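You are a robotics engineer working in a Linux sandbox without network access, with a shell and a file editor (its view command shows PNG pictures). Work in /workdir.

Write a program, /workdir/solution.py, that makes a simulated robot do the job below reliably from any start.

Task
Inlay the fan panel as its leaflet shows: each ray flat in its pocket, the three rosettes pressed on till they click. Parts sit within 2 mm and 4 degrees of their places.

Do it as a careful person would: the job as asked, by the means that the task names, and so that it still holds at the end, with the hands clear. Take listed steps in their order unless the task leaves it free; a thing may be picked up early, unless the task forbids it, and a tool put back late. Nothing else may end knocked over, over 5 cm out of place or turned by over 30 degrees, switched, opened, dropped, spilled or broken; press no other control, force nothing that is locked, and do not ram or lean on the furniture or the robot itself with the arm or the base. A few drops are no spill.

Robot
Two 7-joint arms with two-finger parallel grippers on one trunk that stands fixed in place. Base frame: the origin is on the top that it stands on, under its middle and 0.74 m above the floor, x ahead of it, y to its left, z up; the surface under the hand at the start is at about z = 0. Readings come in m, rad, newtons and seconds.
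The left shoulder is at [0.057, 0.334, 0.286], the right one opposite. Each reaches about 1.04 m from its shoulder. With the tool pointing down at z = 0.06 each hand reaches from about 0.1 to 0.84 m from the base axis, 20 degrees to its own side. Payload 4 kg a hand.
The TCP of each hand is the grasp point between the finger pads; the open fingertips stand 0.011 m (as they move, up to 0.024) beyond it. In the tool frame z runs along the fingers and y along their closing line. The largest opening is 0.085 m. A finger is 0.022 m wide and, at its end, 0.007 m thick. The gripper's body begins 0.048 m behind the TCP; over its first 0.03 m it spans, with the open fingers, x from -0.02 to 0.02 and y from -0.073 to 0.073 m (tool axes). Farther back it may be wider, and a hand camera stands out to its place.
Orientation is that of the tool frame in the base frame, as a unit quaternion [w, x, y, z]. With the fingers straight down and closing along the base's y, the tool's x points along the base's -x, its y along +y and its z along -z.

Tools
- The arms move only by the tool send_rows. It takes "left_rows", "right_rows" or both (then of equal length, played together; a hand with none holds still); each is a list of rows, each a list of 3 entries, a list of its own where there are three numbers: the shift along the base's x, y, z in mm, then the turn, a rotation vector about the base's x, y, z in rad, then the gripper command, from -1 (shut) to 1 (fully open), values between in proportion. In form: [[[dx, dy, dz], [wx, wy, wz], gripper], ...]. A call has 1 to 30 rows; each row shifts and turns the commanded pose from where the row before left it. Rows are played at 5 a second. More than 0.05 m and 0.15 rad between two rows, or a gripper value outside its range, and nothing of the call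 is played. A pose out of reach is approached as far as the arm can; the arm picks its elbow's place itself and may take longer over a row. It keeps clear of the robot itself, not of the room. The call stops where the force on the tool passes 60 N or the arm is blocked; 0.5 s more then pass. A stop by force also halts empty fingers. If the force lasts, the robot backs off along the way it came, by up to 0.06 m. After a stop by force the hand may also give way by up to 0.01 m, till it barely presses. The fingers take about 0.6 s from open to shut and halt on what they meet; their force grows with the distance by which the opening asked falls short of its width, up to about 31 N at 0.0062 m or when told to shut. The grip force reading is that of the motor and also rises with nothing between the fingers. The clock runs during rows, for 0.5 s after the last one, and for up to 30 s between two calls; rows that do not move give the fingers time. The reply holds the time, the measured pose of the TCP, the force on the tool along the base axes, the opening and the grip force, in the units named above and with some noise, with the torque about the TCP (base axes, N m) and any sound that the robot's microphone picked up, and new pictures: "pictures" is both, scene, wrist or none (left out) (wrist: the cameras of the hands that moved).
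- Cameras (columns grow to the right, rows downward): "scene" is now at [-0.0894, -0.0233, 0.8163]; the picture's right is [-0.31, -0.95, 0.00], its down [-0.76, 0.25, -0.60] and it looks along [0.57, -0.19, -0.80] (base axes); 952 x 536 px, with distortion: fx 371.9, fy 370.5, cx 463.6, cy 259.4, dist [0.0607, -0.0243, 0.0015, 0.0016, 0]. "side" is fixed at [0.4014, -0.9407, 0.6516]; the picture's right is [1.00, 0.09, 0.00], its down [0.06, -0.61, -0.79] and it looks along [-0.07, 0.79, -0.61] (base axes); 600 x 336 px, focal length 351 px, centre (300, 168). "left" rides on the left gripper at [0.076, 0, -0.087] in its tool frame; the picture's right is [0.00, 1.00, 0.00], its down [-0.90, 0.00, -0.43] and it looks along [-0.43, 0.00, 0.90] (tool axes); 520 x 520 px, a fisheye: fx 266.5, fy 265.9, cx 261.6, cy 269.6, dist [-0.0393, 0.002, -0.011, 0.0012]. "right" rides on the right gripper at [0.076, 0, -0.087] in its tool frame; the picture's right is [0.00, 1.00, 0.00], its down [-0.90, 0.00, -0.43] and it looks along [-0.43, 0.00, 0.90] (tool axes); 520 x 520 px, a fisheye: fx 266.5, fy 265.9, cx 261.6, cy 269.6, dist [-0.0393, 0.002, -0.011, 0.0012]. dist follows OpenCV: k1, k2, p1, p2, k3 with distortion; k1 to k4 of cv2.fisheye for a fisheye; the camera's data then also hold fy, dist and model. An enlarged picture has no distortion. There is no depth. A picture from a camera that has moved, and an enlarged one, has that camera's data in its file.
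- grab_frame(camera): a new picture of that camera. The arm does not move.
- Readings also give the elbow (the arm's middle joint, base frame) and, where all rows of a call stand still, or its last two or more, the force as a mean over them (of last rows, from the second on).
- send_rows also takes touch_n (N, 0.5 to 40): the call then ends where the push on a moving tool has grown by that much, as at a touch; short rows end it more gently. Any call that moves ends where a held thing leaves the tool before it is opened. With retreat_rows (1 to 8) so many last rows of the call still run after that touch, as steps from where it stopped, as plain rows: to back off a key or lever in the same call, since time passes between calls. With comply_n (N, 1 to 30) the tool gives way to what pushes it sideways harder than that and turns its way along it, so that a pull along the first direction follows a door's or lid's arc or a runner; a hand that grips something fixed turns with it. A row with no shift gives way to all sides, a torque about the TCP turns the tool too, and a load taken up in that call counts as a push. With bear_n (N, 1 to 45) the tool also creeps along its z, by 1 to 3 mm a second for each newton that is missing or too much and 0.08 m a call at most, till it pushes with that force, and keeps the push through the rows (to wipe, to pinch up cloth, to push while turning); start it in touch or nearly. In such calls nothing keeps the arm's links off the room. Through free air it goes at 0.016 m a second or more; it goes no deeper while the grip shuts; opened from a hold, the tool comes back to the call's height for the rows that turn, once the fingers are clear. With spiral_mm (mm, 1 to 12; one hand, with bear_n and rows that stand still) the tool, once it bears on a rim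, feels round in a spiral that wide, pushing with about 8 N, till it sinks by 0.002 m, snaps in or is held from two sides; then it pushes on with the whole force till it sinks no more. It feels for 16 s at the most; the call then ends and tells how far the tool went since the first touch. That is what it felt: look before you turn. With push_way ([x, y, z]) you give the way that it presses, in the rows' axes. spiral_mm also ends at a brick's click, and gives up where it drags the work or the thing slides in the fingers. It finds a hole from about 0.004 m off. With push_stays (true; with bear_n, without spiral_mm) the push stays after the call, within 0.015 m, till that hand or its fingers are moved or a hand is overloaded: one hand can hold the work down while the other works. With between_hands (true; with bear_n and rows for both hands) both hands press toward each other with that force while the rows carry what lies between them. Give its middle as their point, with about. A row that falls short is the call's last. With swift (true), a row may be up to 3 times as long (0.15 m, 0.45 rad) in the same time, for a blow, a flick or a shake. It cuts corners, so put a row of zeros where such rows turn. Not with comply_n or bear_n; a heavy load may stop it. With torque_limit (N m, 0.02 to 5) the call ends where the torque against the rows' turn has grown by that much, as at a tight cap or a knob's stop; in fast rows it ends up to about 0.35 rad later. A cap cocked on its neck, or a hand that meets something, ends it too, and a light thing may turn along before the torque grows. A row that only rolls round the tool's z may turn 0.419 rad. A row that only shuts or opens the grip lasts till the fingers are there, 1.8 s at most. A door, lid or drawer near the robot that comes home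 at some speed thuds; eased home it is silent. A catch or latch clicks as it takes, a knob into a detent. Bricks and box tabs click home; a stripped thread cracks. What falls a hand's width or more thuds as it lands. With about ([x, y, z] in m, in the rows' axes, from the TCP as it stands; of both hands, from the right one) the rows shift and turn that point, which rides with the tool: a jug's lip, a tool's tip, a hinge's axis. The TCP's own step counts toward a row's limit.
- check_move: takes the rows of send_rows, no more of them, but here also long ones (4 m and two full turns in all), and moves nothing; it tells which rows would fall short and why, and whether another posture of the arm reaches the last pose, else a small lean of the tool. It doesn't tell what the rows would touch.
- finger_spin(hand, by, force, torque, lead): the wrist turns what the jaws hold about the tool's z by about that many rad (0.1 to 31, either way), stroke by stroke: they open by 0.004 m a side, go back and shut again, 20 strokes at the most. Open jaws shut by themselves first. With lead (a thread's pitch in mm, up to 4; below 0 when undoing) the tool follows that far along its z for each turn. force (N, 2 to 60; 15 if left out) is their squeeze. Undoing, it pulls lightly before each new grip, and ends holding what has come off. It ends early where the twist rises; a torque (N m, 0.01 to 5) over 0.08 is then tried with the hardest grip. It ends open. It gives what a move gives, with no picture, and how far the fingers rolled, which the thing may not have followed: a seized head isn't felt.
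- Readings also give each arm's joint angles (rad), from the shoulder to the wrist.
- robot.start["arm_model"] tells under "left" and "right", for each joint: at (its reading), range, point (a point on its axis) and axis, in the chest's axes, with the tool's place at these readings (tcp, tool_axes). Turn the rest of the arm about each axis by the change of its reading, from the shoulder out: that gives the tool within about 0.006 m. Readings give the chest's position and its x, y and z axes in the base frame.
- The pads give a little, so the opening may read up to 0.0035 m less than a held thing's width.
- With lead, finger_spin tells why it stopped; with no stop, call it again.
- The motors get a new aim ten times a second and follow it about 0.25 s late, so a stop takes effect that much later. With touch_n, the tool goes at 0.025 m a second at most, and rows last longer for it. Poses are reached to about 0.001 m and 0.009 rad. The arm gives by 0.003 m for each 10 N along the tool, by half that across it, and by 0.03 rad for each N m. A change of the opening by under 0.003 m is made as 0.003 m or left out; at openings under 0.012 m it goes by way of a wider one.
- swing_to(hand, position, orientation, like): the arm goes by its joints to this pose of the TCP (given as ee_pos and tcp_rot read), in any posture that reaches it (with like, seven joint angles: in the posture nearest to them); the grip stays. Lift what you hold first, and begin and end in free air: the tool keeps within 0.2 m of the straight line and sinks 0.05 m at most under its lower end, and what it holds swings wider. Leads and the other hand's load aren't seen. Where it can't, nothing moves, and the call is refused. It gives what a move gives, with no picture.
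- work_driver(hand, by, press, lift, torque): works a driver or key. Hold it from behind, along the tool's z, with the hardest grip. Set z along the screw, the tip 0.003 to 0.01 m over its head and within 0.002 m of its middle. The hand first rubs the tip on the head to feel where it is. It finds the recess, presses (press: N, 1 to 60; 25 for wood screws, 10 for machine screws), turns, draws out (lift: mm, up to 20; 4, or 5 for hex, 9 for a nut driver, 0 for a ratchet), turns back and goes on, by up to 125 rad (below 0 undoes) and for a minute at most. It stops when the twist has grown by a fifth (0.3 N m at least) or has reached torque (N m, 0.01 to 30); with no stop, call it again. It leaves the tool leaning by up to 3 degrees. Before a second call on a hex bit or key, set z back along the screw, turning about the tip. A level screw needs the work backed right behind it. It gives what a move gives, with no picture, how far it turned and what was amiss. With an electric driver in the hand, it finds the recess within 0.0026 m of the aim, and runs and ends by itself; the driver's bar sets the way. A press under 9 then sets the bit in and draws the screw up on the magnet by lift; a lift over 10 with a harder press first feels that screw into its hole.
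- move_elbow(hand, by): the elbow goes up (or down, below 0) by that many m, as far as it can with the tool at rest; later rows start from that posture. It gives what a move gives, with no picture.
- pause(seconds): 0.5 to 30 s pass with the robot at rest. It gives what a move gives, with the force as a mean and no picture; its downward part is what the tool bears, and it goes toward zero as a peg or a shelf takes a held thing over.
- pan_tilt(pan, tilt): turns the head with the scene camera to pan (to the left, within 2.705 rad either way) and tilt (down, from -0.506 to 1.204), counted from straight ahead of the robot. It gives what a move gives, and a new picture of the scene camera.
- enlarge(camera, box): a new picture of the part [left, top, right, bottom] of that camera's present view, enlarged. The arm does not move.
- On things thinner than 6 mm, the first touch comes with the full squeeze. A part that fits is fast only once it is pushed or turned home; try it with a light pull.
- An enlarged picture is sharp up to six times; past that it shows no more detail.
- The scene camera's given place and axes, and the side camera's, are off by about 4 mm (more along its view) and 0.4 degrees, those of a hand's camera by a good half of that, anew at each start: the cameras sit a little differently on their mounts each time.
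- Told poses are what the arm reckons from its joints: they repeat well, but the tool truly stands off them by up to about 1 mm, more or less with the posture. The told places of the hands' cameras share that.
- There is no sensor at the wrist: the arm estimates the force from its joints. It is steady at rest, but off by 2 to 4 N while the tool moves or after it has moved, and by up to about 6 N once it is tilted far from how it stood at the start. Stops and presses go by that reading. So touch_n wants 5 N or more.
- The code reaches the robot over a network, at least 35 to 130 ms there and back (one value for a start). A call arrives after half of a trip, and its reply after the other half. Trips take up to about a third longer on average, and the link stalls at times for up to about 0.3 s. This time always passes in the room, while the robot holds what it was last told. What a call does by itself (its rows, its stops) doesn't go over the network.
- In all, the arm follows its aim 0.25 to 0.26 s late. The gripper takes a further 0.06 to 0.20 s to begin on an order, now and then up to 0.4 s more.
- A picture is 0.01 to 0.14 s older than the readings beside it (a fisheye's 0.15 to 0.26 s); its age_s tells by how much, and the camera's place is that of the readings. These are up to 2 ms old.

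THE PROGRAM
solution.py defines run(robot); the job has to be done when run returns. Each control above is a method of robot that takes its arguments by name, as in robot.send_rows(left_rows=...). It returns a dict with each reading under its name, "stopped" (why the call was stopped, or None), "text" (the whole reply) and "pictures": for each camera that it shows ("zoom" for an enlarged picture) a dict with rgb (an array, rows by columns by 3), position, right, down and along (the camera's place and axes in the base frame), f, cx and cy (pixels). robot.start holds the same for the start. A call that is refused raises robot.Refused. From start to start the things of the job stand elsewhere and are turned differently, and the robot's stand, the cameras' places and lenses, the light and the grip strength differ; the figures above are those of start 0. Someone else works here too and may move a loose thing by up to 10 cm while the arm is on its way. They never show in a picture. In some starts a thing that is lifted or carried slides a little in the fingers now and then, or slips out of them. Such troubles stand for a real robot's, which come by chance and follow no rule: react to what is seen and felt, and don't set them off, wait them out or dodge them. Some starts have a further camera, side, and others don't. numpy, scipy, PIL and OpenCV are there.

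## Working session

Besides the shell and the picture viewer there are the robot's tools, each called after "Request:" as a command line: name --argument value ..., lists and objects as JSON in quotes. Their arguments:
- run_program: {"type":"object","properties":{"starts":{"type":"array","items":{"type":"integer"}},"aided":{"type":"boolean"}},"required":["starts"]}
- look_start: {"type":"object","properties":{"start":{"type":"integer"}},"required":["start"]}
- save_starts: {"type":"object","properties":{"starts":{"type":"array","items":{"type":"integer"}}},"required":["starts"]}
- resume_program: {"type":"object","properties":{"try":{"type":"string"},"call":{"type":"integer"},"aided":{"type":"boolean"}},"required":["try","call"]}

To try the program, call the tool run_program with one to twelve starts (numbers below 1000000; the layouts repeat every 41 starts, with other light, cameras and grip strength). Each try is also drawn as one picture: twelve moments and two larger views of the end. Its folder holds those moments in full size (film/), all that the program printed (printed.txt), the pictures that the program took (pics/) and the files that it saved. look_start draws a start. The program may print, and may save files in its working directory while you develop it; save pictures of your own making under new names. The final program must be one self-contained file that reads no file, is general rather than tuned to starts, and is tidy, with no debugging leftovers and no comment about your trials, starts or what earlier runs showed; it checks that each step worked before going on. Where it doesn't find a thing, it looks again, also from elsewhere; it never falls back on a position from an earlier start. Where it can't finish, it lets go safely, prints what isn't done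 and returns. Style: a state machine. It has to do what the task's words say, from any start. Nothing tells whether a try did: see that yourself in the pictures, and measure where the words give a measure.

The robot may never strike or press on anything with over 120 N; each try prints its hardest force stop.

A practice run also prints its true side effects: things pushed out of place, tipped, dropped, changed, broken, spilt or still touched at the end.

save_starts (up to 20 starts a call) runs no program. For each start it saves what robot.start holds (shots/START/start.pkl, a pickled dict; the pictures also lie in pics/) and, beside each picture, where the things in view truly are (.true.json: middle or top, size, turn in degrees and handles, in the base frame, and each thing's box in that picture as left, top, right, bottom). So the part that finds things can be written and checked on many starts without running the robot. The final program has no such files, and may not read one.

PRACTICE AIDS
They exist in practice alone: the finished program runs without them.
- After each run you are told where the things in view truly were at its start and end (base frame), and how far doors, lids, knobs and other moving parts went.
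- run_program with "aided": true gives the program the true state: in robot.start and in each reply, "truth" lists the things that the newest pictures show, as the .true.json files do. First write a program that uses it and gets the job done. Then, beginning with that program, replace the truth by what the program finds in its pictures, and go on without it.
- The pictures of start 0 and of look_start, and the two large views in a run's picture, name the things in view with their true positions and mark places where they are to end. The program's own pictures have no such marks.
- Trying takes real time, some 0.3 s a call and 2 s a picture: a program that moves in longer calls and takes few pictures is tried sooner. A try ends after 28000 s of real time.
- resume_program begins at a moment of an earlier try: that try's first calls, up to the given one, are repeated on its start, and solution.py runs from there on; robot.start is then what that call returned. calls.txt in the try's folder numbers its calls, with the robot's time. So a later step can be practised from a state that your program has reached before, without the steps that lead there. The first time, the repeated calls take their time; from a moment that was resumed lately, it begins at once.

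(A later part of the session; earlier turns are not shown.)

```bash
cd /workdir && sed -n 520,1050p main.py
```

```text
    """
    pose, support = start, 0.0
    prior = np.diag(1 / np.square(spread, dtype=float))
    for reach in reaches:
        found = [view.seek(pose, edges(view, pose), reach) for view in views]
        if None in found:
            return start, 0.0
        samples, slopes, offset, strength = map(np.concatenate, zip(*found))
        drift = inv(start) @ pose
        pull = prior @ np.r_[drift[:3, 3], turn_of(drift)]
        step = np.zeros(6)
        for scale in np.maximum(reach * np.array([1, 0.5, 0.3, 0.2, 0.2]), 0.4):
            weight = samples["weight"] * (strength / 8).clip(0, 1) / (1 + ((offset - slopes @ step) / scale) ** 2)
            weighted = slopes.T * weight / max(1.0, scale) ** 2
            step = np.linalg.solve(weighted @ slopes + prior, weighted @ offset - pull)
        pose = pose @ frame(step[:3], step[3:])
        support = min(np.average((np.abs(offset - slopes @ step) < 0.9 * len(views)) & (strength > 2.5),
                                 weights=samples["weight"] ** 3) for samples, slopes, offset, strength in found)
    return pose, support


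def best_of(fits):
    return max(fits, key=lambda fitted: fitted[1])


def either_way_up(fitter, shape, guess, spread, missed=False):
    """The fit of a loose part; unless it plainly lies level, each way to rest is tried, and a tilt has to pay.

    Face and underside have the same outline: the face wins a tie, unless the fingers have missed the handle.
    """
    def merit(fitted):
        pose, support = fitted
        if toppled(pose) and (tilt_of(pose) > np.radians(160) or shape.lowest(pose) < -5):
            return -1.0
        return support - np.clip(0.6 * tilt_of(pose) - 0.02, 0, 0.1) - 0.04 * (toppled(pose) != missed)

    upright, *tumbled = shape.resting(guess)
    fits = [fitter(upright, np.multiply(spread, (1, 1, 1, 0.01, 0.01, 1)))]
    if fits[0][1] < 0.85 or toppled(guess):
        fits += [fitter(start, spread) for start in [guess] + [upright] * int(toppled(guess)) + tumbled]
        fits.append(fitter(best_of(fits)[0] @ frame((0, 0, shape.wall), (np.pi, 0, 0)), spread))
    pose, support = max(fits, key=merit)
    return pose, support - 0.1 * toppled(pose)


def matches(mask, valid, outline, angles, cell, border):
    """For each cell, how well the outline set there encloses the mask, and at which of the angles."""
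    half = int((norm(outline, axis=1).max() + border) / cell) + 2
    evidence = ((mask - 0.3) * valid).astype(np.float32)
    best, turned = np.full(mask.shape, -1, np.float32), np.zeros(mask.shape)
    for angle in angles:
        corners = put(level(yaw=angle), layers((outline, 0)))[:, :2] / cell + half
        inside = cv2.fillPoly(np.zeros((2 * half + 1,) * 2, np.uint8), [np.rint(corners * 8).astype(np.int32)],
                              1, shift=3)
        distance = cv2.distanceTransform(1 - inside, cv2.DIST_L2, 3) * cell
        around = (distance > 0) & (distance <= border)
        score = cv2.filter2D(evidence, -1, inside / inside.sum() - around / around.sum(),
                             borderType=cv2.BORDER_CONSTANT)
        turned[score > best] = angle
        best = np.maximum(best, score)
    return best, turned


def fit_panel(view, guess, inlaid=(), spread=(10, 10, 0.1, 0.001, 0.001, 0.1), reaches=(6, 4, 2, 2)):
    """The panel's pose near the guess, and its support."""
    return fit([view], partial(panel_edges, inlaid=inlaid), guess, spread, reaches)


def fan_fits(view, guess, inlaid, *options):
    """Fits of the panel from starts that are whole pockets apart, the best first."""
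    return sorted((fit_panel(view, guess @ level(yaw=np.radians(20 * pockets)), inlaid, *options)
                   for pockets in range(-4, 5)), key=lambda fitted: -fitted[1])


def find_panel(view, inlaid):
    """The panel's pose wherever it lies in the view; None unless that tells one pocket from the next."""
    rgb, valid, places = (image[::2, ::2] for image in view.from_above(PANEL_TOP))
    warmth = tones(rgb)[..., 1:].sum(-1)
    wooden = np.clip((warmth - np.percentile(warmth[valid > 0], 15) - 0.2) / 0.15, 0, 1)
    score, turned = matches(wooden, valid, PANEL_OUTLINE - PANEL_MIDDLE[:2], np.radians(np.arange(0, 360, 4)),
                            2 * CELL, 16)
    cell = np.unravel_index(score.argmax(), score.shape)
    guess = level(*places[cell], turned[cell]) @ frame(np.negative(PANEL_MIDDLE))
    spread = (20, 20, 5, 0.01, 0.01, 0.1)
    near, _ = fit_panel(view, guess, inlaid, spread, (10, 8, 6, 4))
    (pose, support), *others = fan_fits(view, near, inlaid, spread)
    rival = max((rival for other, rival in others if gap(pose, other)[1] > 0.1), default=0.0)
    return pose if support > max(rival + 0.06, 0.75) else None


def find_leaflet(views, oak, panel):
    """The middle of the leaflet's foot, a wide edge beyond the panel that is pale on its far side, or None."""
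    kernel = np.zeros((int(LEAFLET_WIDTH / CELL) | 1, 19), np.float32)
    kernel[:, 11:] = 1 / kernel[:, 11:].size
    best, foot = 0.6, None
    for view in views:
        rgb, valid, places = view.from_above(0)
        masks = likeness(rgb, oak)
        pale = (masks["paper"] + masks["lime"] + masks["board"]) * valid
        behind, before = (cv2.filter2D(pale, -1, side, borderType=cv2.BORDER_CONSTANT)
                          for side in (kernel, kernel[:, ::-1].copy()))
        score = (behind - before) * (places[..., 0] > put(panel, PANEL_MIDDLE)[0])
        cell = np.unravel_index((score - places[..., 0] / 1000).argmax(), score.shape)
        if score[cell] > best:
            best, foot = score[cell], places[cell]
    return foot


def wood_at(view, shape, pose, oak):
    """The wood that the view shows on a part at this pose, or None."""
    seen = tones(view.median(view.rgb, shape.face(pose))) - oak
    misfit, wood = min((unlikeness(seen, look), wood) for wood, looks in WOODS.items() for look in looks)
    return wood if misfit < 12 else None


def amiss(view, place, panel, oak):
    """Whether the view plainly shows the bare panel at a place, or a wood that does not belong there."""
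    seen = tones(view.median(view.rgb, place.shape.face(panel @ place.pose))) - oak
    return any(unlikeness(seen, other) + 4 < unlikeness(seen, place.wood) for other in (*WOODS, "oak", "shaded oak"))


def outside(outline, pose, point):
    """How far a point lies outside of an outline at this pose; below 0 within it."""
    x, y, _ = put(inv(pose), point)
    return -cv2.pointPolygonTest(outline.astype(np.float32), (x, y), True)


def find_parts(view, kinds, oak, panel, inlaid):
    """The loose parts that a wide view shows; kinds maps each (shape, wood) to how much fainter it may be."""
    rgb, valid, places = view.from_above(BOARD_TOP + 11)
    masks, parts = likeness(rgb, oak), []
    for (shape, wood), slack in kinds.items():
        angles = np.arange(0, 2 * np.pi, np.radians(6)) if shape is RAY else np.arange(4) * np.pi / 2 / shape.petals
        alike = [solid for place in inlaid if place.wood == wood for solid in place.shape.solids(panel @ place.pose)]
        taken = view.pick(view.cover(alike), view.pixels(places).reshape(-1, 2)).reshape(valid.shape)
        mask = sum(masks[look] for look in WOODS[wood])
        score, turned = matches(mask, valid * (1 - taken), shape.outline, angles, CELL, 10)
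        for _ in range(8):
            cell = np.unravel_index(score.argmax(), score.shape)
            if score[cell] < 0.4:
                break
            middle, eye = places[cell], view.pose[:3, 3]
            ground = PANEL_TOP if outside(PANEL_OUTLINE, panel, middle) < 0 else BOARD_TOP
            middle = middle + (eye - middle) * (ground - BOARD_TOP) / (eye[2] - middle[2])
            pose, support = either_way_up(partial(fit, [view], shape.edges, reaches=(6, 4, 3, 2, 2)), shape,
                                          level(*middle[:2], ground, turned[cell]), (10, 10, 4, 0.15, 0.1, 0.2))
            enough = 0.9 - score[cell] / 2 if shape is RAY else 0.7     # a ray's shaded side hardly shows
            if support > enough - slack and wood_at(view, shape, pose, oak) == wood:
                parts.append(Part(shape, wood, pose, support))
            score[norm(places - places[cell], axis=-1) < 28] = -1
    return parts


def fit_part(views, shape, guess, spread):
    """Pose and support of a part near the guess in close views; other tilts are tried if need be."""
    scale = views[0].lens["f"] / put(views[0].inverse, guess[:3, 3])[2]
    reaches = [*np.rint(np.clip(scale * np.array([5, 3.5, 2, 1.2]), 3, 36)), 3, 2, 2]
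    best = best_of(fit(views, shape.edges, guess, spread, reaches[first:]) for first in (3, 0))
    for turn in np.kron(np.diag(np.minimum(spread[3:], (0.35, 0.15, 0.15))), [[1], [-1]]):
        if best[1] > 0.85:
            break
        start = guess @ frame((0, 0, 8), turn) @ level(z=-8)
        best = best_of([best, fit(views, shape.edges, start, spread, reaches)])
    return best


# ------------------------------------------------------------------ moving

WRIST = (0, 0, -310)                        # the wrist's centre in the tool's frame
WRIST_RANGE = (252, 718)                    # its distances from the shoulder that the elbow allows
LANE_X = 330.0                              # out of the shoulders' dead zones, short of the leaflet
LEAFLET_WIDTH, LEAFLET_HEIGHT, LEAFLET_DEPTH, LEAFLET_SLOPE = 420.0, 265.0, 195.0, 0.6
COLUMNS = np.array([(15, 0, 58, 130), (60, 330, 52, 330), (60, -330, 52, 330)])     # x, y, radius, height
HAND_BALLS = np.array([(0, 0, 5, 22), (0, 35, -45, 30), (0, -35, -45, 30), (76, 0, -90, 28),
                       (-58, 0, -100, 28), (45, 0, -155, 50), (0, 0, -150, 48), (0, 0, -230, 48),
                       (0, 0, -310, 58)], float)


def wrists_apart(a, b):
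    return norm(put(a, WRIST) - put(b, WRIST))


def clearance(tools, leaflet, load=None):
    """The least room between a hand at these poses, with its load, and the leaflet, wall and robot."""
    balls = HAND_BALLS if load is None else np.vstack([HAND_BALLS, np.c_[load, np.full(len(load), 5)]])
    x, y, z = np.concatenate([put(tool, balls[:, :3]) for tool in tools]).T
    rooms = [np.maximum(np.hypot(x - cx, y - cy) - radius, z - height) for cx, cy, radius, height in COLUMNS]
    if leaflet is not None:
        face = (leaflet[0] + LEAFLET_SLOPE * z - x) / np.hypot(1, LEAFLET_SLOPE)
        rooms.append(np.max([face, np.abs(y - leaflet[1]) - LEAFLET_WIDTH / 2, z - LEAFLET_HEIGHT], 0))
        rooms.append(leaflet[0] + LEAFLET_DEPTH - x)
    return (np.min(rooms, 0) - np.tile(balls[:, 3], len(tools))).min()


class Hand:
    """One arm with its gripper and camera."""

    def __init__(self, robot, name):
        self.robot, self.name = robot, name
        self.side = 1 if name == "left" else -1
        self.shoulder = np.array([60.0, 330.0 * self.side, 286.0])
        self.camera_error = np.eye(4)
        self.oak = None
        self.parked = False
        self.clicked = False
        self.shunned = []                   # poses that did not serve for the present part
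        self.tried = []                     # grips that have had a go at it
        self.grip = 1.0
        self.read(robot.start)
        self.aim = self.pose                # where the rows sent so far lead; the arm scatters about it
        self.lens = robot.start["pictures"].get(name) or robot.grab_frame(camera=name)["pictures"][name]
        self.mount = inv(self.pose) @ camera_pose(self.lens)
        self.first_view = View(self.lens, self)

    def read(self, reply):
        self.reply = reply
        self.clicked |= "snap" in str(reply.get("heard")) or "click" in str(reply.get("heard"))
        w, x, y, z = reply[f"{self.name}_tcp_rot"]
        self.pose = frame(1000 * np.array(reply[f"{self.name}_ee_pos"]), Rotation.from_quat((x, y, z, w)).as_rotvec())
        self.opening = 1000 * reply[f"{self.name}_grip_width"]
        self.push = reply[f"{self.name}_wrist_force"][2]
        joints, bearing = reply[f"{self.name}_joint angles"], self.bearing(self.pose)
        rough = bearing + self.side * (np.pi - joints[6])
        self.yaw = rough + wrap(self.split(self.pose)[1] - rough)
        self.twisted = abs(joints[0] + self.side * bearing) > 1.2

    @staticmethod
    def split(pose):
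        """A tool pose as its lean from straight down (a rotation vector) and its yaw."""
        axis = np.cross((0, 0, -1), pose[:3, 2])
        lean = axis / max(norm(axis), 1e-12) * np.arccos(np.clip(-pose[2, 2], -1, 1))
        return lean, yaw_of(frame(turn=-lean) @ pose @ DOWN)

    def bearing(self, pose):
        """The direction from the shoulder to the wrist, seen from above."""
        x, y, _ = put(pose, WRIST) - self.shoulder
        return np.arctan2(y, x)

    def winding(self, pose):
        """The yaw by which to reach a pose, and how far that winds the wrist from mid-range."""
        middle = self.bearing(pose) + np.pi * self.side
        wound = wrap(self.split(pose)[1] - middle)
        return middle + wound, abs(wound)

    def reaches(self, pose):
        return WRIST_RANGE[0] < norm(put(pose, WRIST) - self.shoulder) < WRIST_RANGE[1]

    def tries_at(self, pick):
        return sum(np.less(gap(pick, other), (12, 0.2)).all() for other in self.tried)

    def path(self, start, yaw, goals, step, swing=0.13):
        """Poses from the start through the goals, no more than step and swing apart, and the last yaw."""
        poses = []
        for goal in goals:
            (lean, _), (goal_lean, goal_yaw) = self.split(start), self.split(goal)
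            shift, turn = goal[:3, 3] - start[:3, 3], wrap(goal_yaw - yaw)
            if abs(turn) > 0.35 or norm(shift[:2]) > 100:
                turn = self.winding(goal)[0] - yaw
            count = int(max(norm(shift) / step, (abs(turn) + norm(goal_lean - lean)) / swing)) + 1
            poses += [frame(start[:3, 3] + share * shift, lean + share * (goal_lean - lean))
                      @ level(yaw=yaw + share * turn) @ DOWN for share in np.arange(1, count + 1) / count]
            start, yaw = goal, yaw + turn
        return poses, yaw

    def route(self, start, yaw, goal, leaflet, load=None):
        """Goals that lead to a pose: straight, or by way of the free lane where that has more room."""
        def in_lane(pose):
            return level(x=LANE_X - pose[0, 3]) @ pose

        def merit(goals):
            poses = self.path(start, yaw, goals, 30, 0.25)[0]
            return min(clearance(poses, leaflet, load), 20) - 10 * sum(not self.reaches(pose) for pose in poses)

        return max(([goal], [in_lane(start), goal], [in_lane(goal), goal], [in_lane(start), in_lane(goal), goal]),
                   key=lambda goals: merit(goals) - len(goals))

    def rows(self, poses):
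        return [[(after[:3, 3] - before[:3, 3]).tolist(), turn_of(after @ inv(before)).tolist(), self.grip]
                for before, after in zip([self.aim] + poses, poses)]

    def can_follow(self, goals):
        rows = self.rows(self.path(self.aim, self.yaw, goals, 400, 0.8)[0])
        try:
            return "fall short" not in self.robot.check_move(**{f"{self.name}_rows": rows})["text"]
        except self.robot.Refused:
            return False

    def send(self, poses, **options):
        """Play one row to each pose; tells whether all were played to their end."""
        self.parked = False
        self.read(self.robot.send_rows(**{f"{self.name}_rows": self.rows(poses)}, **options))
        if "left the tool" in str(self.reply["stopped"]):
            print(f"A part has slipped out of the {self.name} hand.")
        played = self.reply["stopped"] is None and "out of reach" not in self.reply["text"]
        self.aim = blend(poses[-1], self.pose, 0.35) if played and "bear_n" not in options else self.pose
        return played

    def move(self, *goals, step=35, **options):
        """Go through the goals and come to rest; tells whether the hand arrived."""
        poses = self.path(self.aim, self.yaw, goals, step)[0] + [goals[-1]]
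        legs = np.array_split(poses, len(poses) // 28 + 1)
        return all(self.send(list(leg), **options) for leg in legs) and gap(self.pose, goals[-1])[0] < 6

    def feel(self, goal, force, near=0.0):
        """Go toward the goal till something is touched; tells whether the hand came so near to it.

        The force reading is rough, so a touch farther off counts only if it is felt again on the same spot.
        """
        for _ in range(4):
            before = self.pose
            self.move(goal, step=4, touch_n=force)
            if gap(self.pose, goal)[0] < near or gap(self.pose, before)[0] < 1:
                break
        return gap(self.pose, goal)[0] < near

    def swing(self, pose):
        """Go to a pose by the joints, into the plain posture with the elbow up and a little outward."""
        x, y, z, w = Rotation.from_matrix(pose[:3, :3]).as_quat()
        bearing, yaw = self.bearing(pose), self.winding(pose)[0]
        like = [-self.side * bearing - 0.4, 0.4, -0.5, 1.5, 0, 1.3, np.pi - self.side * (yaw - bearing)]
        self.read(self.robot.swing_to(hand=self.name, position=(pose[:3, 3] / 1000).tolist(),
                                      orientation=[w, x, y, z], like=like))
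        self.aim = self.pose

    def open_to(self, opening):
        self.grip = float(np.clip(opening / 42.5 - 1, -1, 1))
        self.send([self.aim] * 3)

    def bear(self, force, **options):
        """Push down with this force, and keep pushing."""
        self.send([self.aim] * 5, bear_n=force, push_way=[0, 0, -1], **options)

    def ease(self):
        """Take back the push till the hand barely presses."""
        depth = self.pose[2, 3]
        for _ in range(5):
            if self.push < 3 or self.pose[2, 3] > depth + 0.7:
                break
            self.send([raised(self.aim, 0.28 * self.push)] * 3)
            self.aim = self.pose

    def wide_view(self):
        return View(self.robot.grab_frame(camera=self.name)["pictures"][self.name], self)

    def close_view(self, shape, pose, margin):
        """An enlarged view of a part at this pose."""
        rim = shape.outline * (1 + margin / norm(shape.outline, axis=1, keepdims=True))
        points = put(pose, layers((rim, 0), (rim * 0.8, PART_HEIGHT)))
        pixels = project(self.lens, put(inv(self.pose @ self.mount @ self.camera_error), points))
        size = np.array(self.lens["rgb"].shape[1::-1])
        low = np.clip(pixels.min(0), 0, size - 60)
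        high = np.clip(pixels.max(0), low + 50, size - 1)
        reply = self.robot.enlarge(camera=self.name, box=[int(value) for value in (*low, *high)])
        return View(reply["pictures"]["zoom"], self)


def calibrate(sightings):
    """The camera's error on its mount, and the panel's pose, from (told camera pose, panel in camera) pairs.

    The third value is the largest disagreement that is left between the sightings.
    """
    marks = layers((circle(0, 60, 110, 6), PANEL_TOP))
    first = sightings[0][0] @ sightings[0][1]

    def unpack(values):
        return frame(values[:3], values[3:6]), level(*values[6:8], 0, values[8])

    def misfit(values):
        error, panel = unpack(values)
        return np.concatenate([(put(told @ error @ seen, marks) - put(panel, marks)).ravel()
                               for told, seen in sightings] + [values[:6] * (0.6, 0.6, 0.3, 350, 350, 350)])

    solved = least_squares(misfit, np.r_[np.zeros(6), first[:2, 3], yaw_of(first)], x_scale="jac")
    return *unpack(solved.x), np.abs(solved.fun[:-6]).max()


# ------------------------------------------------------------------ the job

HOVER = 45.0                                # over a grip, for looking
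CARRY_Z = 62.0                              # a carried part's underside clears all that is inlaid
LOOK_Z, PARK_Z, SEARCH_Z = 240.0, 260.0, 300.0
MOST_RETRIES, MOST_ATTEMPTS, MOST_STEPS, MOST_COST = 3, 18, 1200, 100.0
LYING = (15, 15, 6, 0.3, 0.2, 0.3)          # how far a fit may move a part that lies loose
HELD = (6, 6, 4, 0.15, 0.15, 0.15)          # a rosette between the fingers
HELD_RAY = (6, 6, 4, 0.002, 0.004, 0.15)    # a ray, whose flat sides keep it from rolling
SLIPPED_RAY = (6, 6, 4, 0.002, 0.15, 0.15)  # and one that has pitched in the fingers


class Stuck(Exception):
    """The job can't go on."""


@dataclass(eq=False)
class Plan:
    hand: Hand
    part: Part
    place: Place
    grip: np.ndarray        # the tool in the part's frame
    cost: float
    petal: int = 0          # which of the place's poses the part is to take
    rest: object = None     # for an awkward part, the tool's pose that lays it down upright and free
    opening: float = 0.0    # and that of the fingers as they come to pinch it
    retries: int = 0        # how often the part has been brought to its place anew in this grip

    @property
    def pick(self):
        return self.part.pose @ self.grip

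    @property
    def held(self):
        """The part's pose while it is in the fingers."""
        return self.hand.pose @ inv(self.grip)

    def home(self, panel):
        return self.place.poses(panel)[self.petal]

    def touch(self, panel):
        """The tool's pose with its shut fingertips on the middle of the part at home."""
        return self.home(panel) @ tips_at(self.grip, 0, PART_HEIGHT)

    def ends(self, panel):
        """The tool's poses at the end of the move."""
        return [self.home(panel) @ self.grip, self.touch(panel)] if self.rest is None else [self.rest]


class Job:
    """The state machine: each state is a method that returns the next one, or None at the end."""

    def __init__(self, robot):
        self.robot = robot
        self.hands = [Hand(robot, "right"), Hand(robot, "left")]
        self.places = leaflet_places()
        self.panel = None
        self.leaflet = None
        self.loose = []
        self.beds = []                      # where parts have lain, so that there is room for one
        self.plan = None
        self.holding = False
        self.searches = 0

    def run(self):
        state = self.find_panel
        try:
            for _ in range(MOST_STEPS):
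                state = state()
                if state is None:
                    break
        except (Stuck, self.robot.Refused) as reason:
            print(f"Stopping: {reason}")
        self.let_go()
        missing = [place.name for place in self.places if not place.filled]
        print("Not done: " + ", ".join(missing) if missing else "The fan panel is inlaid.")

    # ---- helpers

    def travel(self, hand, goal, load=None):
        """Bring a hand to a pose, never lower on the way than at the higher end."""
        top = max(hand.pose[2, 3], goal[2, 3]) if load is not None else max(min(hand.pose[2, 3], 130), goal[2, 3], 105)
        return hand.move(*self.way(hand, hand.pose, hand.yaw, goal, min(top, 130), load))

    def way(self, hand, start, yaw, goal, floor, load=None):
        """Goals from a start to a pose that cross the table with the TCP at the floor's height or over.

        A load tilts while a leaning hand turns, so the way is raised by as much as its end would dip.
        """
        distance, angle = gap(start, goal)
        if distance < 25 and angle < 0.3:
            return [goal]
        up, over = (raised(pose, max(floor - pose[2, 3], 0)) for pose in (start, goal))
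        across, dip = hand.route(up, yaw, over, self.leaflet, load), 0.0
        if load is not None:
            dip = CARRY_Z - min(put(pose, load)[:, 2].min() for pose in hand.path(up, yaw, across, 400)[0])
        goals = [raised(pose, max(dip, 0)) for pose in [up] + across] + [goal]
        return [pose for before, pose in zip([start] + goals, goals) if max(gap(before, pose)) > 0.01]

    def look_pose(self, hand, x, y, z=LOOK_Z, yaw=0.0):
        """A pose from which the hand's camera looks down on (x, y), or as near to that as it reaches."""
        least = hand.side * hand.bearing(level(x, y) @ DOWN) + 0.5
        pose = level(x, y, z, hand.side * max(hand.side * yaw, least)) @ level(x=10) @ DOWN
        for _ in range(40):
            if hand.reaches(pose):
                break
            outward = (put(pose, WRIST) - hand.shoulder) * (1, 1, 0)
            pose = frame(outward / norm(outward) * (10 if norm(outward) < 400 else -10)) @ pose
        return pose

    def park(self, hand):
        """Take a hand out of the way, and set its arm right."""
        if hand.parked:
            return
        goal = level(400, 570 * hand.side, PARK_Z, np.clip(hand.yaw * hand.side, 1.3, 5.5) * hand.side) @ DOWN
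        if not self.travel(hand, goal):
            hand.move(raised(hand.pose, PARK_Z - hand.pose[2, 3]))
        with suppress(self.robot.Refused):
            hand.swing(goal)
        hand.parked = True

    def make_way_for(self, hand):
        for other in self.hands:
            if other is not hand:
                self.park(other)

    def inlaid(self):
        return [place for place in self.places if place.filled]

    def sight_panel(self, hand, in_the_way):
        """The panel's pose as the hand sees it past these solids, or None if it has gone from its place."""
        view = hand.wide_view()
        view.hide(in_the_way)
        panel, support = fit_panel(view, level(*self.panel[:2, 3], 0, yaw_of(self.panel)), self.inlaid())
        if support > 0.7:
            return panel
        askew = (10, 10, 1.5, 0.008, 0.008, 0.1)        # allows for a camera that stands a little off
        return panel if fit_panel(view, panel, self.inlaid(), askew, (2, 2))[1] > 0.8 else None

    def search_panel(self, hands):
        """Look for the panel from one place after another; gives the view that shows it."""
        for hand in hands:
            spots = [None] + [(x, y * hand.side) for y in (50, 220) for x in (330, 450)]
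            for spot in spots:
                if spot is not None:
                    self.make_way_for(hand)
                    self.travel(hand, self.look_pose(hand, *spot, SEARCH_Z, 0.4 * hand.side))
                view = hand.wide_view()
                view.hide(self.plan.part.shape.solids(self.plan.held) if self.holding else [])
                panel = find_panel(view, self.inlaid())
                if panel is not None:
                    self.panel = panel
                    return view
        raise Stuck("the panel is not to be seen")
```

```bash
cd /workdir && sed -n 1050,1571p main.py
```

```text
    def wanted(self):
        """The empty places of the leaflet's present step."""
        empty = [place for place in self.places if not place.filled]
        return [place for place in empty if place.step == min(other.step for other in empty)]

    def note_parts(self, hand):
        """Add what the hand's camera shows now to the loose parts, with a keener eye for those that are next."""
        kinds = {(place.shape, place.wood): 0.2 * (place in self.wanted()) for place in self.places if not place.filled}
        for part in find_parts(hand.wide_view(), kinds, hand.oak, self.panel, self.inlaid()):
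            middle = part.pose[:3, 3]
            if any(place.filled and place.shape is part.shape and place.miss(self.panel, part.pose)[0] < 15
                   for place in self.places):
                continue
            same = [other for other in self.loose if norm(other.pose[:2, 3] - middle[:2]) < 22]
            if all(part.support > other.support for other in same) and self.confirm(hand, part):
                self.loose = [other for other in self.loose if other not in same] + [part]

    @staticmethod
    def confirm(hand, part):
        """Whether a part that a wide view suggests is there; a doubtful one is measured in an enlarged view."""
        if part.support > 0.75 and not toppled(part.pose):
            return True
        view = hand.close_view(part.shape, part.pose, 14)
        part.pose, part.support = either_way_up(partial(fit_part, [view], part.shape), part.shape, part.pose, LYING)
        return part.support > 0.5 and wood_at(view, part.shape, part.pose, hand.oak) == part.wood

    def strain(self, hand, pose):
        """The cost of a tool pose low over the work: infinite out of reach, high in a tight spot."""
        if not (hand.reaches(pose) and hand.reaches(raised(pose, HOVER))):
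            return np.inf
        wrist = put(pose, WRIST)
        crossing = np.clip(-hand.side * wrist[1] / 100 - 1.5, 0, 1) * (7 + 0.25 * max(290 - wrist[0], 0))
        stretch = 0.5 * max(norm(wrist - hand.shoulder) - 690, 0)
        return (60 * max(hand.winding(pose)[1] - 2.5, 0) ** 2 + 1.5 * max(15 - clearance([pose], self.leaflet), 0)
                + crossing + stretch + 25 * sum(wrists_apart(pose, other) < 70 for other in hand.shunned))

    def cramped(self, tool, opening):
        """By how much a finger at this opening would come down on the panel's edge, up to 10 mm."""
        corners = np.vstack(gripper_solids(tool, opening))
        rooms = [outside(PANEL_OUTLINE, self.panel, corner) for corner in corners[corners[:, 2] < PANEL_TOP]]
        return np.clip(-min(rooms, default=0), 0, 10)

    def awkward(self, part):
        """Whether a part has to be laid down anew before it can be taken by its handle."""
        _, grip = next(part.shape.grips())
        return toppled(part.pose) or (part.shape is RAY and self.cramped(part.pose @ grip, RAY.opening) > 0)

    def averted(self, tool):
        """How far the hand's camera stands away from the panel's middle: 0 on its side, 2 opposite."""
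        x, y, _ = put(inv(tool) @ self.panel, PANEL_MIDDLE)
        return 1 - x / np.hypot(x, y)

    def plans(self, parts, places):
        """The ways to bring one of the parts to one of the places, the easiest first.

        A way costs more each time it is tried, so that the part gets seen and taken from another side.
        It also costs what it leaves for the other parts and places; a part on the panel goes first.
        """
        plans, least = [], np.full((len(parts), len(places)), 3 * MOST_COST)
        for hand, (row, part) in product(self.hands, enumerate(parts)):
            for lean, grip in part.shape.grips():
                pick = part.pose @ grip
                cost = self.strain(hand, pick) + abs(lean) + 0.5 * max(-lean, 0)
                cost += 0.3 * abs(hand.winding(pick)[0] - hand.yaw) + 5 * hand.tries_at(pick)
                cost += 4 * self.cramped(pick, part.shape.opening)
                for column, place in enumerate(places) if cost < MOST_COST else ():
                    for petal, home in enumerate(place.poses(self.panel)):
                        turn = abs(hand.winding(home @ grip)[0] - hand.winding(pick)[0])
                        total = cost + self.strain(hand, home @ grip) + turn + 2.5 * self.averted(home @ grip)
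                        if total < MOST_COST:
                            plans.append(Plan(hand, part, place, grip, total, petal))
                            least[row, column] = min(least[row, column], total)
        for plan in plans:
            rest = np.delete(np.delete(least, parts.index(plan.part), 0), places.index(plan.place), 1)
            plan.cost = 1.05 * plan.cost + rest[linear_sum_assignment(rest)].sum()
        stray = [part for part in parts if outside(PANEL_OUTLINE, self.panel, part.pose[:3, 3]) < 15]
        return sorted(plans, key=lambda plan: (plan.part not in stray, plan.cost))

    def beds_for(self, part):
        """(pose, cost) for each bed to lay a part on: best with room all round, in easy reach."""
        others = [(PANEL_OUTLINE, self.panel)] + [(other.shape.outline, other.pose)
                                                  for other in self.loose if other is not part]
        spots = layers(*[(part.shape.outline * share, 0) for share in (0.3, 0.65, 1)])
        for bed, end in product(self.beds + [next(part.shape.resting(part.pose))], (0, np.pi)):
            bed = bed @ level(yaw=end)
            room = min(outside(*other, spot) for other in others for spot in put(bed, spots))
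            yield bed, 2 * np.clip(15 - room, 0, 25) + abs(bed[0, 3] - LANE_X) / 15

    def rescues(self, parts, place):
        """The ways to set one of the parts upright where it is easily taken, the easiest first."""
        plans = []
        for part in parts:
            beds = list(self.beds_for(part))
            for hand, (lean, opening, pick, lay) in product(self.hands, part.pinches()):
                cost = self.strain(hand, pick) + abs(lean) + 4 * self.cramped(pick, opening) + 5 * hand.tries_at(pick)
                for bed, bed_cost in beds if cost < MOST_COST else ():
                    total = cost + bed_cost + self.strain(hand, bed @ lay)
                    if total < 1.5 * MOST_COST:
                        plans.append(Plan(hand, part, place, inv(part.pose) @ pick, total, 0, bed @ lay, opening))
        return sorted(plans, key=lambda plan: plan.cost)

    def next_plan(self, parts, places):
        """The plan to follow for these parts and places, or None; one that no grip brings home is moved first."""
        awkward = [part for part in parts if self.awkward(part)]
        return (self.first_workable(self.rescues(awkward, places[0]))
                or self.first_workable(self.plans([part for part in parts if not toppled(part.pose)], places))
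                or self.first_workable(self.rescues([part for part in parts if part not in awkward], places[0])))

    def stations(self, plan):
        """The poses from which to measure a part: over its grip, and first from beside it if it is a ray."""
        over = plan.pick @ level(z=-HOVER)
        beside = min((frame(sign * 55 * over[:3, 1] * (1, 1, 0) + (0, 0, 15)) @ over for sign in (1, -1)),
                     key=partial(self.strain, plan.hand))
        return [beside, over] if plan.part.shape is RAY and self.strain(plan.hand, beside) < MOST_COST else [over]

    def first_workable(self, plans):
        """The first plan whose whole way the arm can follow, or None."""
        refused = []
        for plan in plans:
            hand, (end, *after) = plan.hand, plan.ends(self.panel)
            if any(other is hand and min(wrists_apart(pose, plan.pick), wrists_apart(pose, end)) < 25
                   for other, pose in refused):
                continue
            self.make_way_for(hand)
            stations = self.stations(plan)
            fetch = self.way(hand, hand.pose, hand.yaw, stations[0], 105) + stations[1:] + [plan.pick]
            yaw = hand.path(hand.pose, hand.yaw, fetch, 400, 0.8)[1]
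            bring = self.way(hand, plan.pick, yaw, end, CARRY_Z + plan.grip[2, 3], self.load(plan))
            if hand.can_follow(fetch + bring + after):
                return plan
            refused.append((hand, end if hand.can_follow(fetch) else plan.pick))
            if len(refused) == 40:
                break
        return None

    @staticmethod
    def load(plan):
        """The held part's outline in the tool's frame."""
        return put(inv(plan.grip), layers((plan.part.shape.outline, 5)))

    def sight_held(self):
        """The pose of the part between the fingers, or None if it is not there."""
        plan = self.plan
        hand, shape = plan.hand, plan.part.shape
        if hand.opening < 8:
            return None
        view = hand.close_view(shape, plan.held, 7)
        pose, support = fit_part([view], shape, plan.held, HELD_RAY if shape is RAY else HELD)
        if shape is RAY and support < 0.8:
            slipped = fit_part([view], shape, plan.held, SLIPPED_RAY)
            if slipped[1] > support + 0.1:
                pose, support = slipped
        return pose if support > 0.55 else None

    def measure_grip(self):
        """Note how the part sits in the fingers; tells whether it is still there."""
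        pose = self.sight_held()
        if pose is not None:
            self.plan.grip = inv(pose) @ self.plan.hand.pose
        return pose is not None

    def count_attempt(self):
        plan = self.plan
        plan.hand.tried.append(plan.pick)
        plan.place.attempts += 1
        if plan.place.attempts > MOST_ATTEMPTS:
            raise Stuck(f"the {plan.place.name} won't go home")

    def reach_in(self):
        """Bring the open fingers to the grip; tells whether nothing was in their way."""
        hand, pick = self.plan.hand, self.plan.pick
        hand.move(pick @ level(z=-30), pick @ level(z=-15), step=15)
        return hand.feel(pick, 8, near=3)

    def release(self, height=HOVER):
        """Open the fingers just clear of the handle and rise."""
        hand = self.plan.hand
        hand.open_to(max(hand.opening, self.plan.part.shape.width) + 7)
        self.holding = False
        hand.move(raised(hand.pose, 16), raised(hand.pose, height), step=12)

    def set_down(self):
        """Put the held part back where it lay."""
        plan = self.plan
        hand = plan.hand
        hand.move(raised(hand.pose, 2 * CARRY_Z - plan.held[2, 3]), step=12)
        self.travel(hand, raised(plan.pick, 2 * CARRY_Z - plan.part.pose[2, 3]), self.load(plan))
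        hand.feel(raised(hand.pose, -max(plan.held[2, 3], 0)), 6)
        plan.part.pose = plan.held
        self.release()

    def look_over(self, hand, point):
        self.travel(hand, self.look_pose(hand, *point[:2], yaw=hand.yaw))

    def let_go(self):
        if self.holding:
            self.set_down()
        for hand in self.hands:
            self.park(hand)

    # ---- states

    def find_panel(self):
        self.search_panel(self.hands)
        return self.calibrate_cameras

    def calibrate_cameras(self):
        """Each hand sights the panel from three sides, which tells how its camera sits on its mount."""
        for hand in self.hands:
            self.make_way_for(hand)
            for _ in range(3):
                x, y, _ = put(self.panel, PANEL_MIDDLE)
                views, sightings = [], []
                for aside, z, yaw in ((0, LOOK_Z, 0.4), (110, 170, 1.6), (0, LOOK_Z, 3.1)):
                    if not self.travel(hand, self.look_pose(hand, x, y + aside * hand.side, z, yaw * hand.side)):
                        self.park(hand)
                        break
                    views.append(hand.wide_view())
                    spread, reaches = (20, 20, 8, 0.02, 0.02, 0.1), (8, 6, 4, 2, 2)
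                    panel, support = fan_fits(views[-1], self.panel, (), spread, reaches)[0]
                    if support < 0.75:
                        self.search_panel([hand])
                        break
                    sightings.append((views[-1].told, views[-1].inverse @ panel))
                else:
                    error, panel, misfit = calibrate(sightings)
                    if misfit < 2.5:
                        break
            else:
                raise Stuck(f"the {hand.name} camera's views of the panel disagree")
            hand.camera_error, self.panel = error, panel
            hand.oak = np.nanmedian([view.median(tones(view.rgb), put(view.pose @ seen, PANEL_BORDER))
                                     for view, (_, seen) in zip(views, sightings)], 0)
            if self.leaflet is None:
                self.leaflet = find_leaflet([hand.first_view] + views, hand.oak, panel)
        return self.survey

    def survey(self):
        """Look over both sides of the panel, and over the panel itself if that is not enough."""
        self.searches += 1
        if self.searches > 4:
            raise Stuck(f"no part for the {self.wanted()[0].name} is in sight and in reach")
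        self.loose = []
        _, middle, _ = put(self.panel, PANEL_MIDDLE)
        for hand in sorted(self.hands, key=lambda hand: hand.parked):
            self.make_way_for(hand)
            hand.open_to(85)
            spots = [(300, 360), (460, 360)]
            if self.searches > 1:
                spots = [(330, 60), (470, 130), (480, 440), (300, 480), (250, 250)]
            for x, aside in spots:
                yaw = hand.side * (0.3 if self.searches < 3 else 1.2 * (self.searches - 2))
                self.travel(hand, self.look_pose(hand, x, middle + aside * hand.side, yaw=yaw))
                self.note_parts(hand)
        return self.choose

    def choose(self):
        """Pick the part, place, hand and grip for the next move of the leaflet's present step."""
        places = self.wanted()
        if not places:
            return None
        for hand in self.hands:
            if hand.twisted:
                self.park(hand)
        parts = [part for part in self.loose if (part.shape, part.wood) == (places[0].shape, places[0].wood)]
        self.plan = self.next_plan(parts, places)
        return self.survey if self.plan is None else self.approach

    def approach(self):
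        """Measure the part from close by, till hand and part agree."""
        self.count_attempt()
        for _ in range(3):
            plan = self.plan
            hand, part = plan.hand, plan.part
            hand.grip = part.shape.opening / 42.5 - 1
            views, pose = [], part.pose
            for station in self.stations(plan):
                if not self.travel(hand, station):
                    hand.shunned += [station, plan.pick]
                    self.park(hand)
                    return self.choose
                view = hand.close_view(part.shape, pose, 14)
                fitter = partial(fit_part, views + [view], part.shape)
                found, support = either_way_up(fitter, part.shape, pose, LYING, part.missed)
                if support > 0.55:
                    views, pose = views + [view], found
            if view not in views or wood_at(view, part.shape, pose, hand.oak) != part.wood:
                return self.look_around
            (distance, angle), awkward = gap(part.pose, pose), self.awkward(part)
            part.pose, part.missed = pose, part.missed and distance < 8
            if (distance < 12 and angle < 0.25 and self.awkward(part) == awkward
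                    and self.strain(hand, plan.pick) < MOST_COST
                    and hand.can_follow([plan.pick @ level(z=-30), plan.pick])):
                return self.rescue if plan.rest is not None else self.tip if part.missed else self.grasp
            self.plan = self.next_plan([part], [plan.place])
            if self.plan is None:
                self.loose.remove(part)
                return self.choose
        return self.choose

    def look_around(self):
        """The part is not where it was thought to be: look over that neighbourhood again."""
        hand, part = self.plan.hand, self.plan.part
        self.loose = [other for other in self.loose if other is not part]
        hand.grip = 1.0
        self.look_over(hand, part.pose[:3, 3])
        self.note_parts(hand)
        return self.choose

    def rescue(self):
        """Pinch a part that is toppled or lies hard by the panel or an arm, and lay it down where there is room."""
        plan = self.plan
        hand = plan.hand
        hand.open_to(plan.opening)
        self.reach_in()
        hand.open_to(0)
        hand.move(raised(hand.pose, CARRY_Z), step=10)
        if hand.opening < 1.5:
            return self.look_around
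        self.travel(hand, raised(plan.rest, CARRY_Z), self.load(plan))
        hand.move(raised(hand.pose, 20 - CARRY_Z), step=12)
        hand.feel(raised(hand.pose, -30), 6)
        plan.part.pose = plan.held
        hand.open_to(hand.opening + 8)
        hand.move(hand.pose @ level(z=-HOVER), step=6)
        return self.look_around

    def tip(self):
        """Press on the rim of a part that offered no handle: that tips it if it balances upside down."""
        hand, part = self.plan.hand, self.plan.part
        x, y = part.shape.outline[part.shape.outline[:, 1].argmax()]
        middle = part.pose @ tips_at(self.plan.grip, x, part.shape.wall)
        over, under = min(((raised(middle @ level(y=side * (y - 3)), 6), raised(middle @ level(y=side * (y + 1)), -8))
                           for side in (1, -1)), key=lambda stroke: self.cramped(stroke[1], 0))
        hand.grip = -1.0
        hand.move(raised(over, 20), over, step=8)
        hand.move(under, step=4, touch_n=10)
        hand.move(raised(hand.pose, HOVER), step=12)
        return self.look_around

    def grasp(self):
        plan = self.plan
        hand, part = plan.hand, plan.part
        self.holding = self.reach_in()
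        if self.holding:
            hand.open_to(0)
        part.missed = not self.holding or abs(hand.opening - part.shape.width) > 4
        if not part.missed and self.measure_grip():
            self.beds.append(next(part.shape.resting(part.pose)))
            return self.carry
        self.release()
        return self.approach if part.missed else self.choose

    def carry(self):
        """Bring the part over its place."""
        plan = self.plan
        hand, home = plan.hand, plan.home(self.panel)
        goal = raised(home, CARRY_Z - home[2, 3]) @ plan.grip
        arrived = self.travel(hand, goal, self.load(plan))
        if not self.measure_grip():
            return self.lost
        return self.align if arrived else self.put_back

    def lost(self):
        """The part has left the fingers, or can't be made out in them."""
        if self.plan.hand.opening > 8:
            self.set_down()
        self.plan.part.pose = self.plan.held
        self.holding = False
        return self.look_around

    def align(self):
        """Measure the panel from over the place, bring the part just over it, and see that nothing shifted."""
        plan = self.plan
        hand, shape = plan.hand, plan.part.shape
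        panel = self.sight_panel(hand, shape.solids(plan.held))
        if panel is None:
            return self.refind_panel
        self.panel = panel
        home = plan.home(panel)
        if shape.apart(plan.held, home) > 6:
            return self.retry
        goal = raised(home, shape.entry + 4)
        hand.move(raised(goal, 8) @ plan.grip, goal @ plan.grip, step=12)
        seen = self.sight_held()
        if seen is None:
            return self.retry
        panel = self.sight_panel(hand, shape.solids(plan.held))
        slipped = shape.apart(plan.held, seen) > 1.2 or gap(plan.held, seen)[1] > 0.06
        if slipped or panel is None or shape.apart(plan.home(panel), home) > 4:
            return self.retry
        return self.lay_in if shape is RAY else self.press_on

    def refind_panel(self):
        hand = self.plan.hand
        hand.move(raised(hand.pose, 100))
        self.search_panel([hand])
        return self.retry

    def lower(self, force, slack):
        """Lower the held part to its home, feeling round if it lands on a rim; tells whether it went in."""
        plan = self.plan
        hand, goal = plan.hand, plan.home(self.panel) @ plan.grip
        hand.move(raised(goal, plan.part.shape.entry + 2), step=4)
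        hand.move(raised(goal, -0.5), step=3, touch_n=force)
        for options in ({}, {"spiral_mm": 3}):
            if hand.pose[2, 3] - goal[2, 3] > slack:
                hand.bear(force, **options)
        hand.ease()
        return hand.pose[2, 3] - goal[2, 3] < slack

    def lay_in(self):
        """Lower the ray onto the floor of its pocket."""
        if not self.lower(10, 3.5):
            return self.retry
        self.release(24)
        return self.press_flat

    def press_flat(self):
        """Press on the ray's ridge with the shut fingers; its height tells whether the ray lies flat."""
        plan = self.plan
        hand, touch = plan.hand, plan.touch(self.panel)
        plan.part.pose = plan.home(self.panel)
        hand.grip = -1.0
        hand.move(raised(touch, 12))
        hand.feel(raised(touch, -5), 6, near=6.7)
        plan.place.filled = abs(hand.pose[2, 3] - touch[2, 3]) < 1.7
        hand.move(raised(touch, 30))
        return self.tick_off

    def press_on(self):
        """Set the rosette on its peg and press till it clicks."""
        hand = self.plan.hand
        hand.clicked = False
        if not self.lower(10, 5):
            return self.retry
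        for force in (14, 18, 22, 26, 30, 36, 44):
            if not hand.clicked:
                hand.bear(force)
        hand.ease()
        if not hand.clicked:
            return self.retry
        self.release()
        return self.check

    def retry(self):
        """Rise and come to the place anew, unless this grip has had its tries."""
        self.count_attempt()
        plan = self.plan
        plan.retries += 1
        plan.hand.move(raised(plan.hand.pose, max(CARRY_Z - plan.held[2, 3], 0)), step=10)
        return self.carry if plan.retries <= MOST_RETRIES else self.put_back

    def put_back(self):
        """Put the part back, to be taken anew, and look at the panel and for anything that lies on it."""
        plan = self.plan
        hand = plan.hand
        hand.shunned.append(plan.home(self.panel) @ plan.grip)
        self.set_down()
        self.look_over(hand, put(self.panel, PANEL_MIDDLE))
        self.search_panel([hand])
        self.note_parts(hand)
        return self.choose

    def check(self):
        """See whether the rosette that was let go sits true on its peg."""
        plan = self.plan
        hand, part, place = plan.hand, plan.part, plan.place
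        place.filled, part.pose = True, plan.home(self.panel)
        panel = self.sight_panel(hand, part.shape.solids(part.pose))
        pose, support = fit_part([hand.close_view(part.shape, part.pose, 8)], part.shape, part.pose, HELD)
        if panel is not None and support > 0.55:
            self.panel, part.pose = panel, pose
            if abs(yaw_of(inv(plan.home(panel)) @ pose)) > np.radians(1.5) and place.attempts < MOST_ATTEMPTS:
                return self.true_up
        return self.tick_off

    def true_up(self):
        """Take the rosette by its boss again and turn it on its peg; it lags, so look and turn on."""
        plan = self.plan
        hand, home = plan.hand, plan.home(self.panel)
        plan.place.attempts += 3
        turned = home @ level(yaw=yaw_of(inv(home) @ plan.part.pose)) @ plan.grip
        hand.move(raised(turned, 16), turned, step=8)
        hand.open_to(0)
        for _ in range(6):
            pose = self.sight_held()
            if pose is None or abs(yaw_of(inv(pose) @ home)) < np.radians(0.7):
                break
            peg = level(*pose[:3, 3])
            hand.move(peg @ level(yaw=yaw_of(inv(pose) @ home)) @ inv(peg) @ hand.aim)
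            plan.grip = inv(home) @ hand.pose
        self.release()
        return self.check

    def tick_off(self):
        place = self.plan.place
        if not place.filled:
            return self.choose
        self.loose.remove(self.plan.part)
        self.searches = 0
        for hand in self.hands:
            hand.shunned, hand.tried = [], []
        step_done = all(other.filled for other in self.places if other.step == place.step)
        return self.inspect if step_done and place.shape is RAY else self.choose

    def inspect(self):
        """After a step with rays, see from above that each pocket so far holds the wood that belongs there."""
        hand = self.plan.hand
        self.look_over(hand, put(self.panel, PANEL_MIDDLE))
        view = self.search_panel([hand])
        wrong = [place for place in self.inlaid() if amiss(view, place, self.panel, hand.oak)]
        for place in wrong:
            place.filled = False
        if wrong:
            self.note_parts(hand)
        return self.choose


def run(robot):
    Job(robot).run()
```

```bash
cd /workdir && grep -n -i "force\|stopped\|blocked" runs/068_start167/dev.txt | head -20; grep -n -i "force\|stopped" runs/068_start167/calls.txt | head; cat runs/068_start167/printed.txt | tail -20
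```

```text
79:    send l {'touch_n': 6} -> stopped in row 5 (left hand): the force on the tool changed by as much as was asked; the commanded pose now li [213.  101.7  66.9] F [ 0.  -0.6  2.7] {}
109:    send l {'touch_n': 6} -> stopped in row 5 (left hand): the force on the tool changed by as much as was asked; the commanded pose now li [297.9   6.1  67.1] F [ 0.5 -0.5  1.5] {}
149:    send l {'touch_n': 6} -> stopped in row 6 (left hand): the force on the tool changed by as much as was asked; the commanded pose now li [218.1 -89.4  68.9] F [-0.2 -0.8  2.8] {}
185:    send l {'touch_n': 6} -> stopped in row 5 (left hand): the force on the tool changed by as much as was asked; the commanded pose now li [273.8  69.7  67. ] F [ 0.9 -0.9  1.6] {}
230:    send r {'touch_n': 6} -> stopped in row 6 (right hand): the force on the tool changed by as much as was asked; the commanded pose now l [280.2 -62.5  68.8] F [ 2.   2.5 -1.2] {}
306:    send l {'touch_n': 6} -> stopped in row 6 (left hand): the force on the tool changed by as much as was asked; the commanded pose now li [293.7 -27.9  67.1] F [1.9 0.5 2.1] {}
336:    send r {'touch_n': 6} -> stopped in row 6 (right hand): the force on the tool changed by as much as was asked; the commanded pose now l [253.2 -85.3  68.9] F [ 2.1  0.7 -0.3] {}
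372:    send l {} -> stopped in row 8 (left hand): the arm was blocked (arm near the robot's body); the commanded pose is now the m [192.4 307.3 217. ] F [ 0.1 -1.4  1.9] {}
426:    send l {'touch_n': 6} -> stopped in row 6 (left hand): the force on the tool changed by as much as was asked; the commanded pose now li [245.5  90.7  66.9] F [ 0.2 -0.5  2.8] {}
725:    send l {} -> stopped in row 3 (left hand): the held thing left the tool; the commanded pose is now the measured one [142.6 299.7  62.2] F [-0.2  0.6  1.6] {}
749:    send l {} -> stopped in row 2 (left hand): the force on the tool passed its limit at 61 N (the readings are from after the  [152.4 327.3  41.2] F [ 1.1 -1.5  3.6] {}
750:      ["left hand out of reach, approached as far as the arm can: row 1 (row 1: the arm would meet the robot's body; short by 0.01 m and 0.0 rad)", "left joints allow a turn about the tool's z of: [1.745, -6.283]", 'stops so far: 2, the hardest at 61 N', 'stopped in row 2 (left hand): the force on the tool passed its limit at 61 N (the readings are from after the stop); the commanded pose is now the measured one']
883:    send l {} -> stopped in row 7 (left hand): the held thing left the tool; the commanded pose is now the measured one [ 231.7 -206.7   97.3] F [ 0.4 -0.7  1.5] {}
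Stopping (skipped): no part for the lime ray in pocket 6 is in sight and in reach
```

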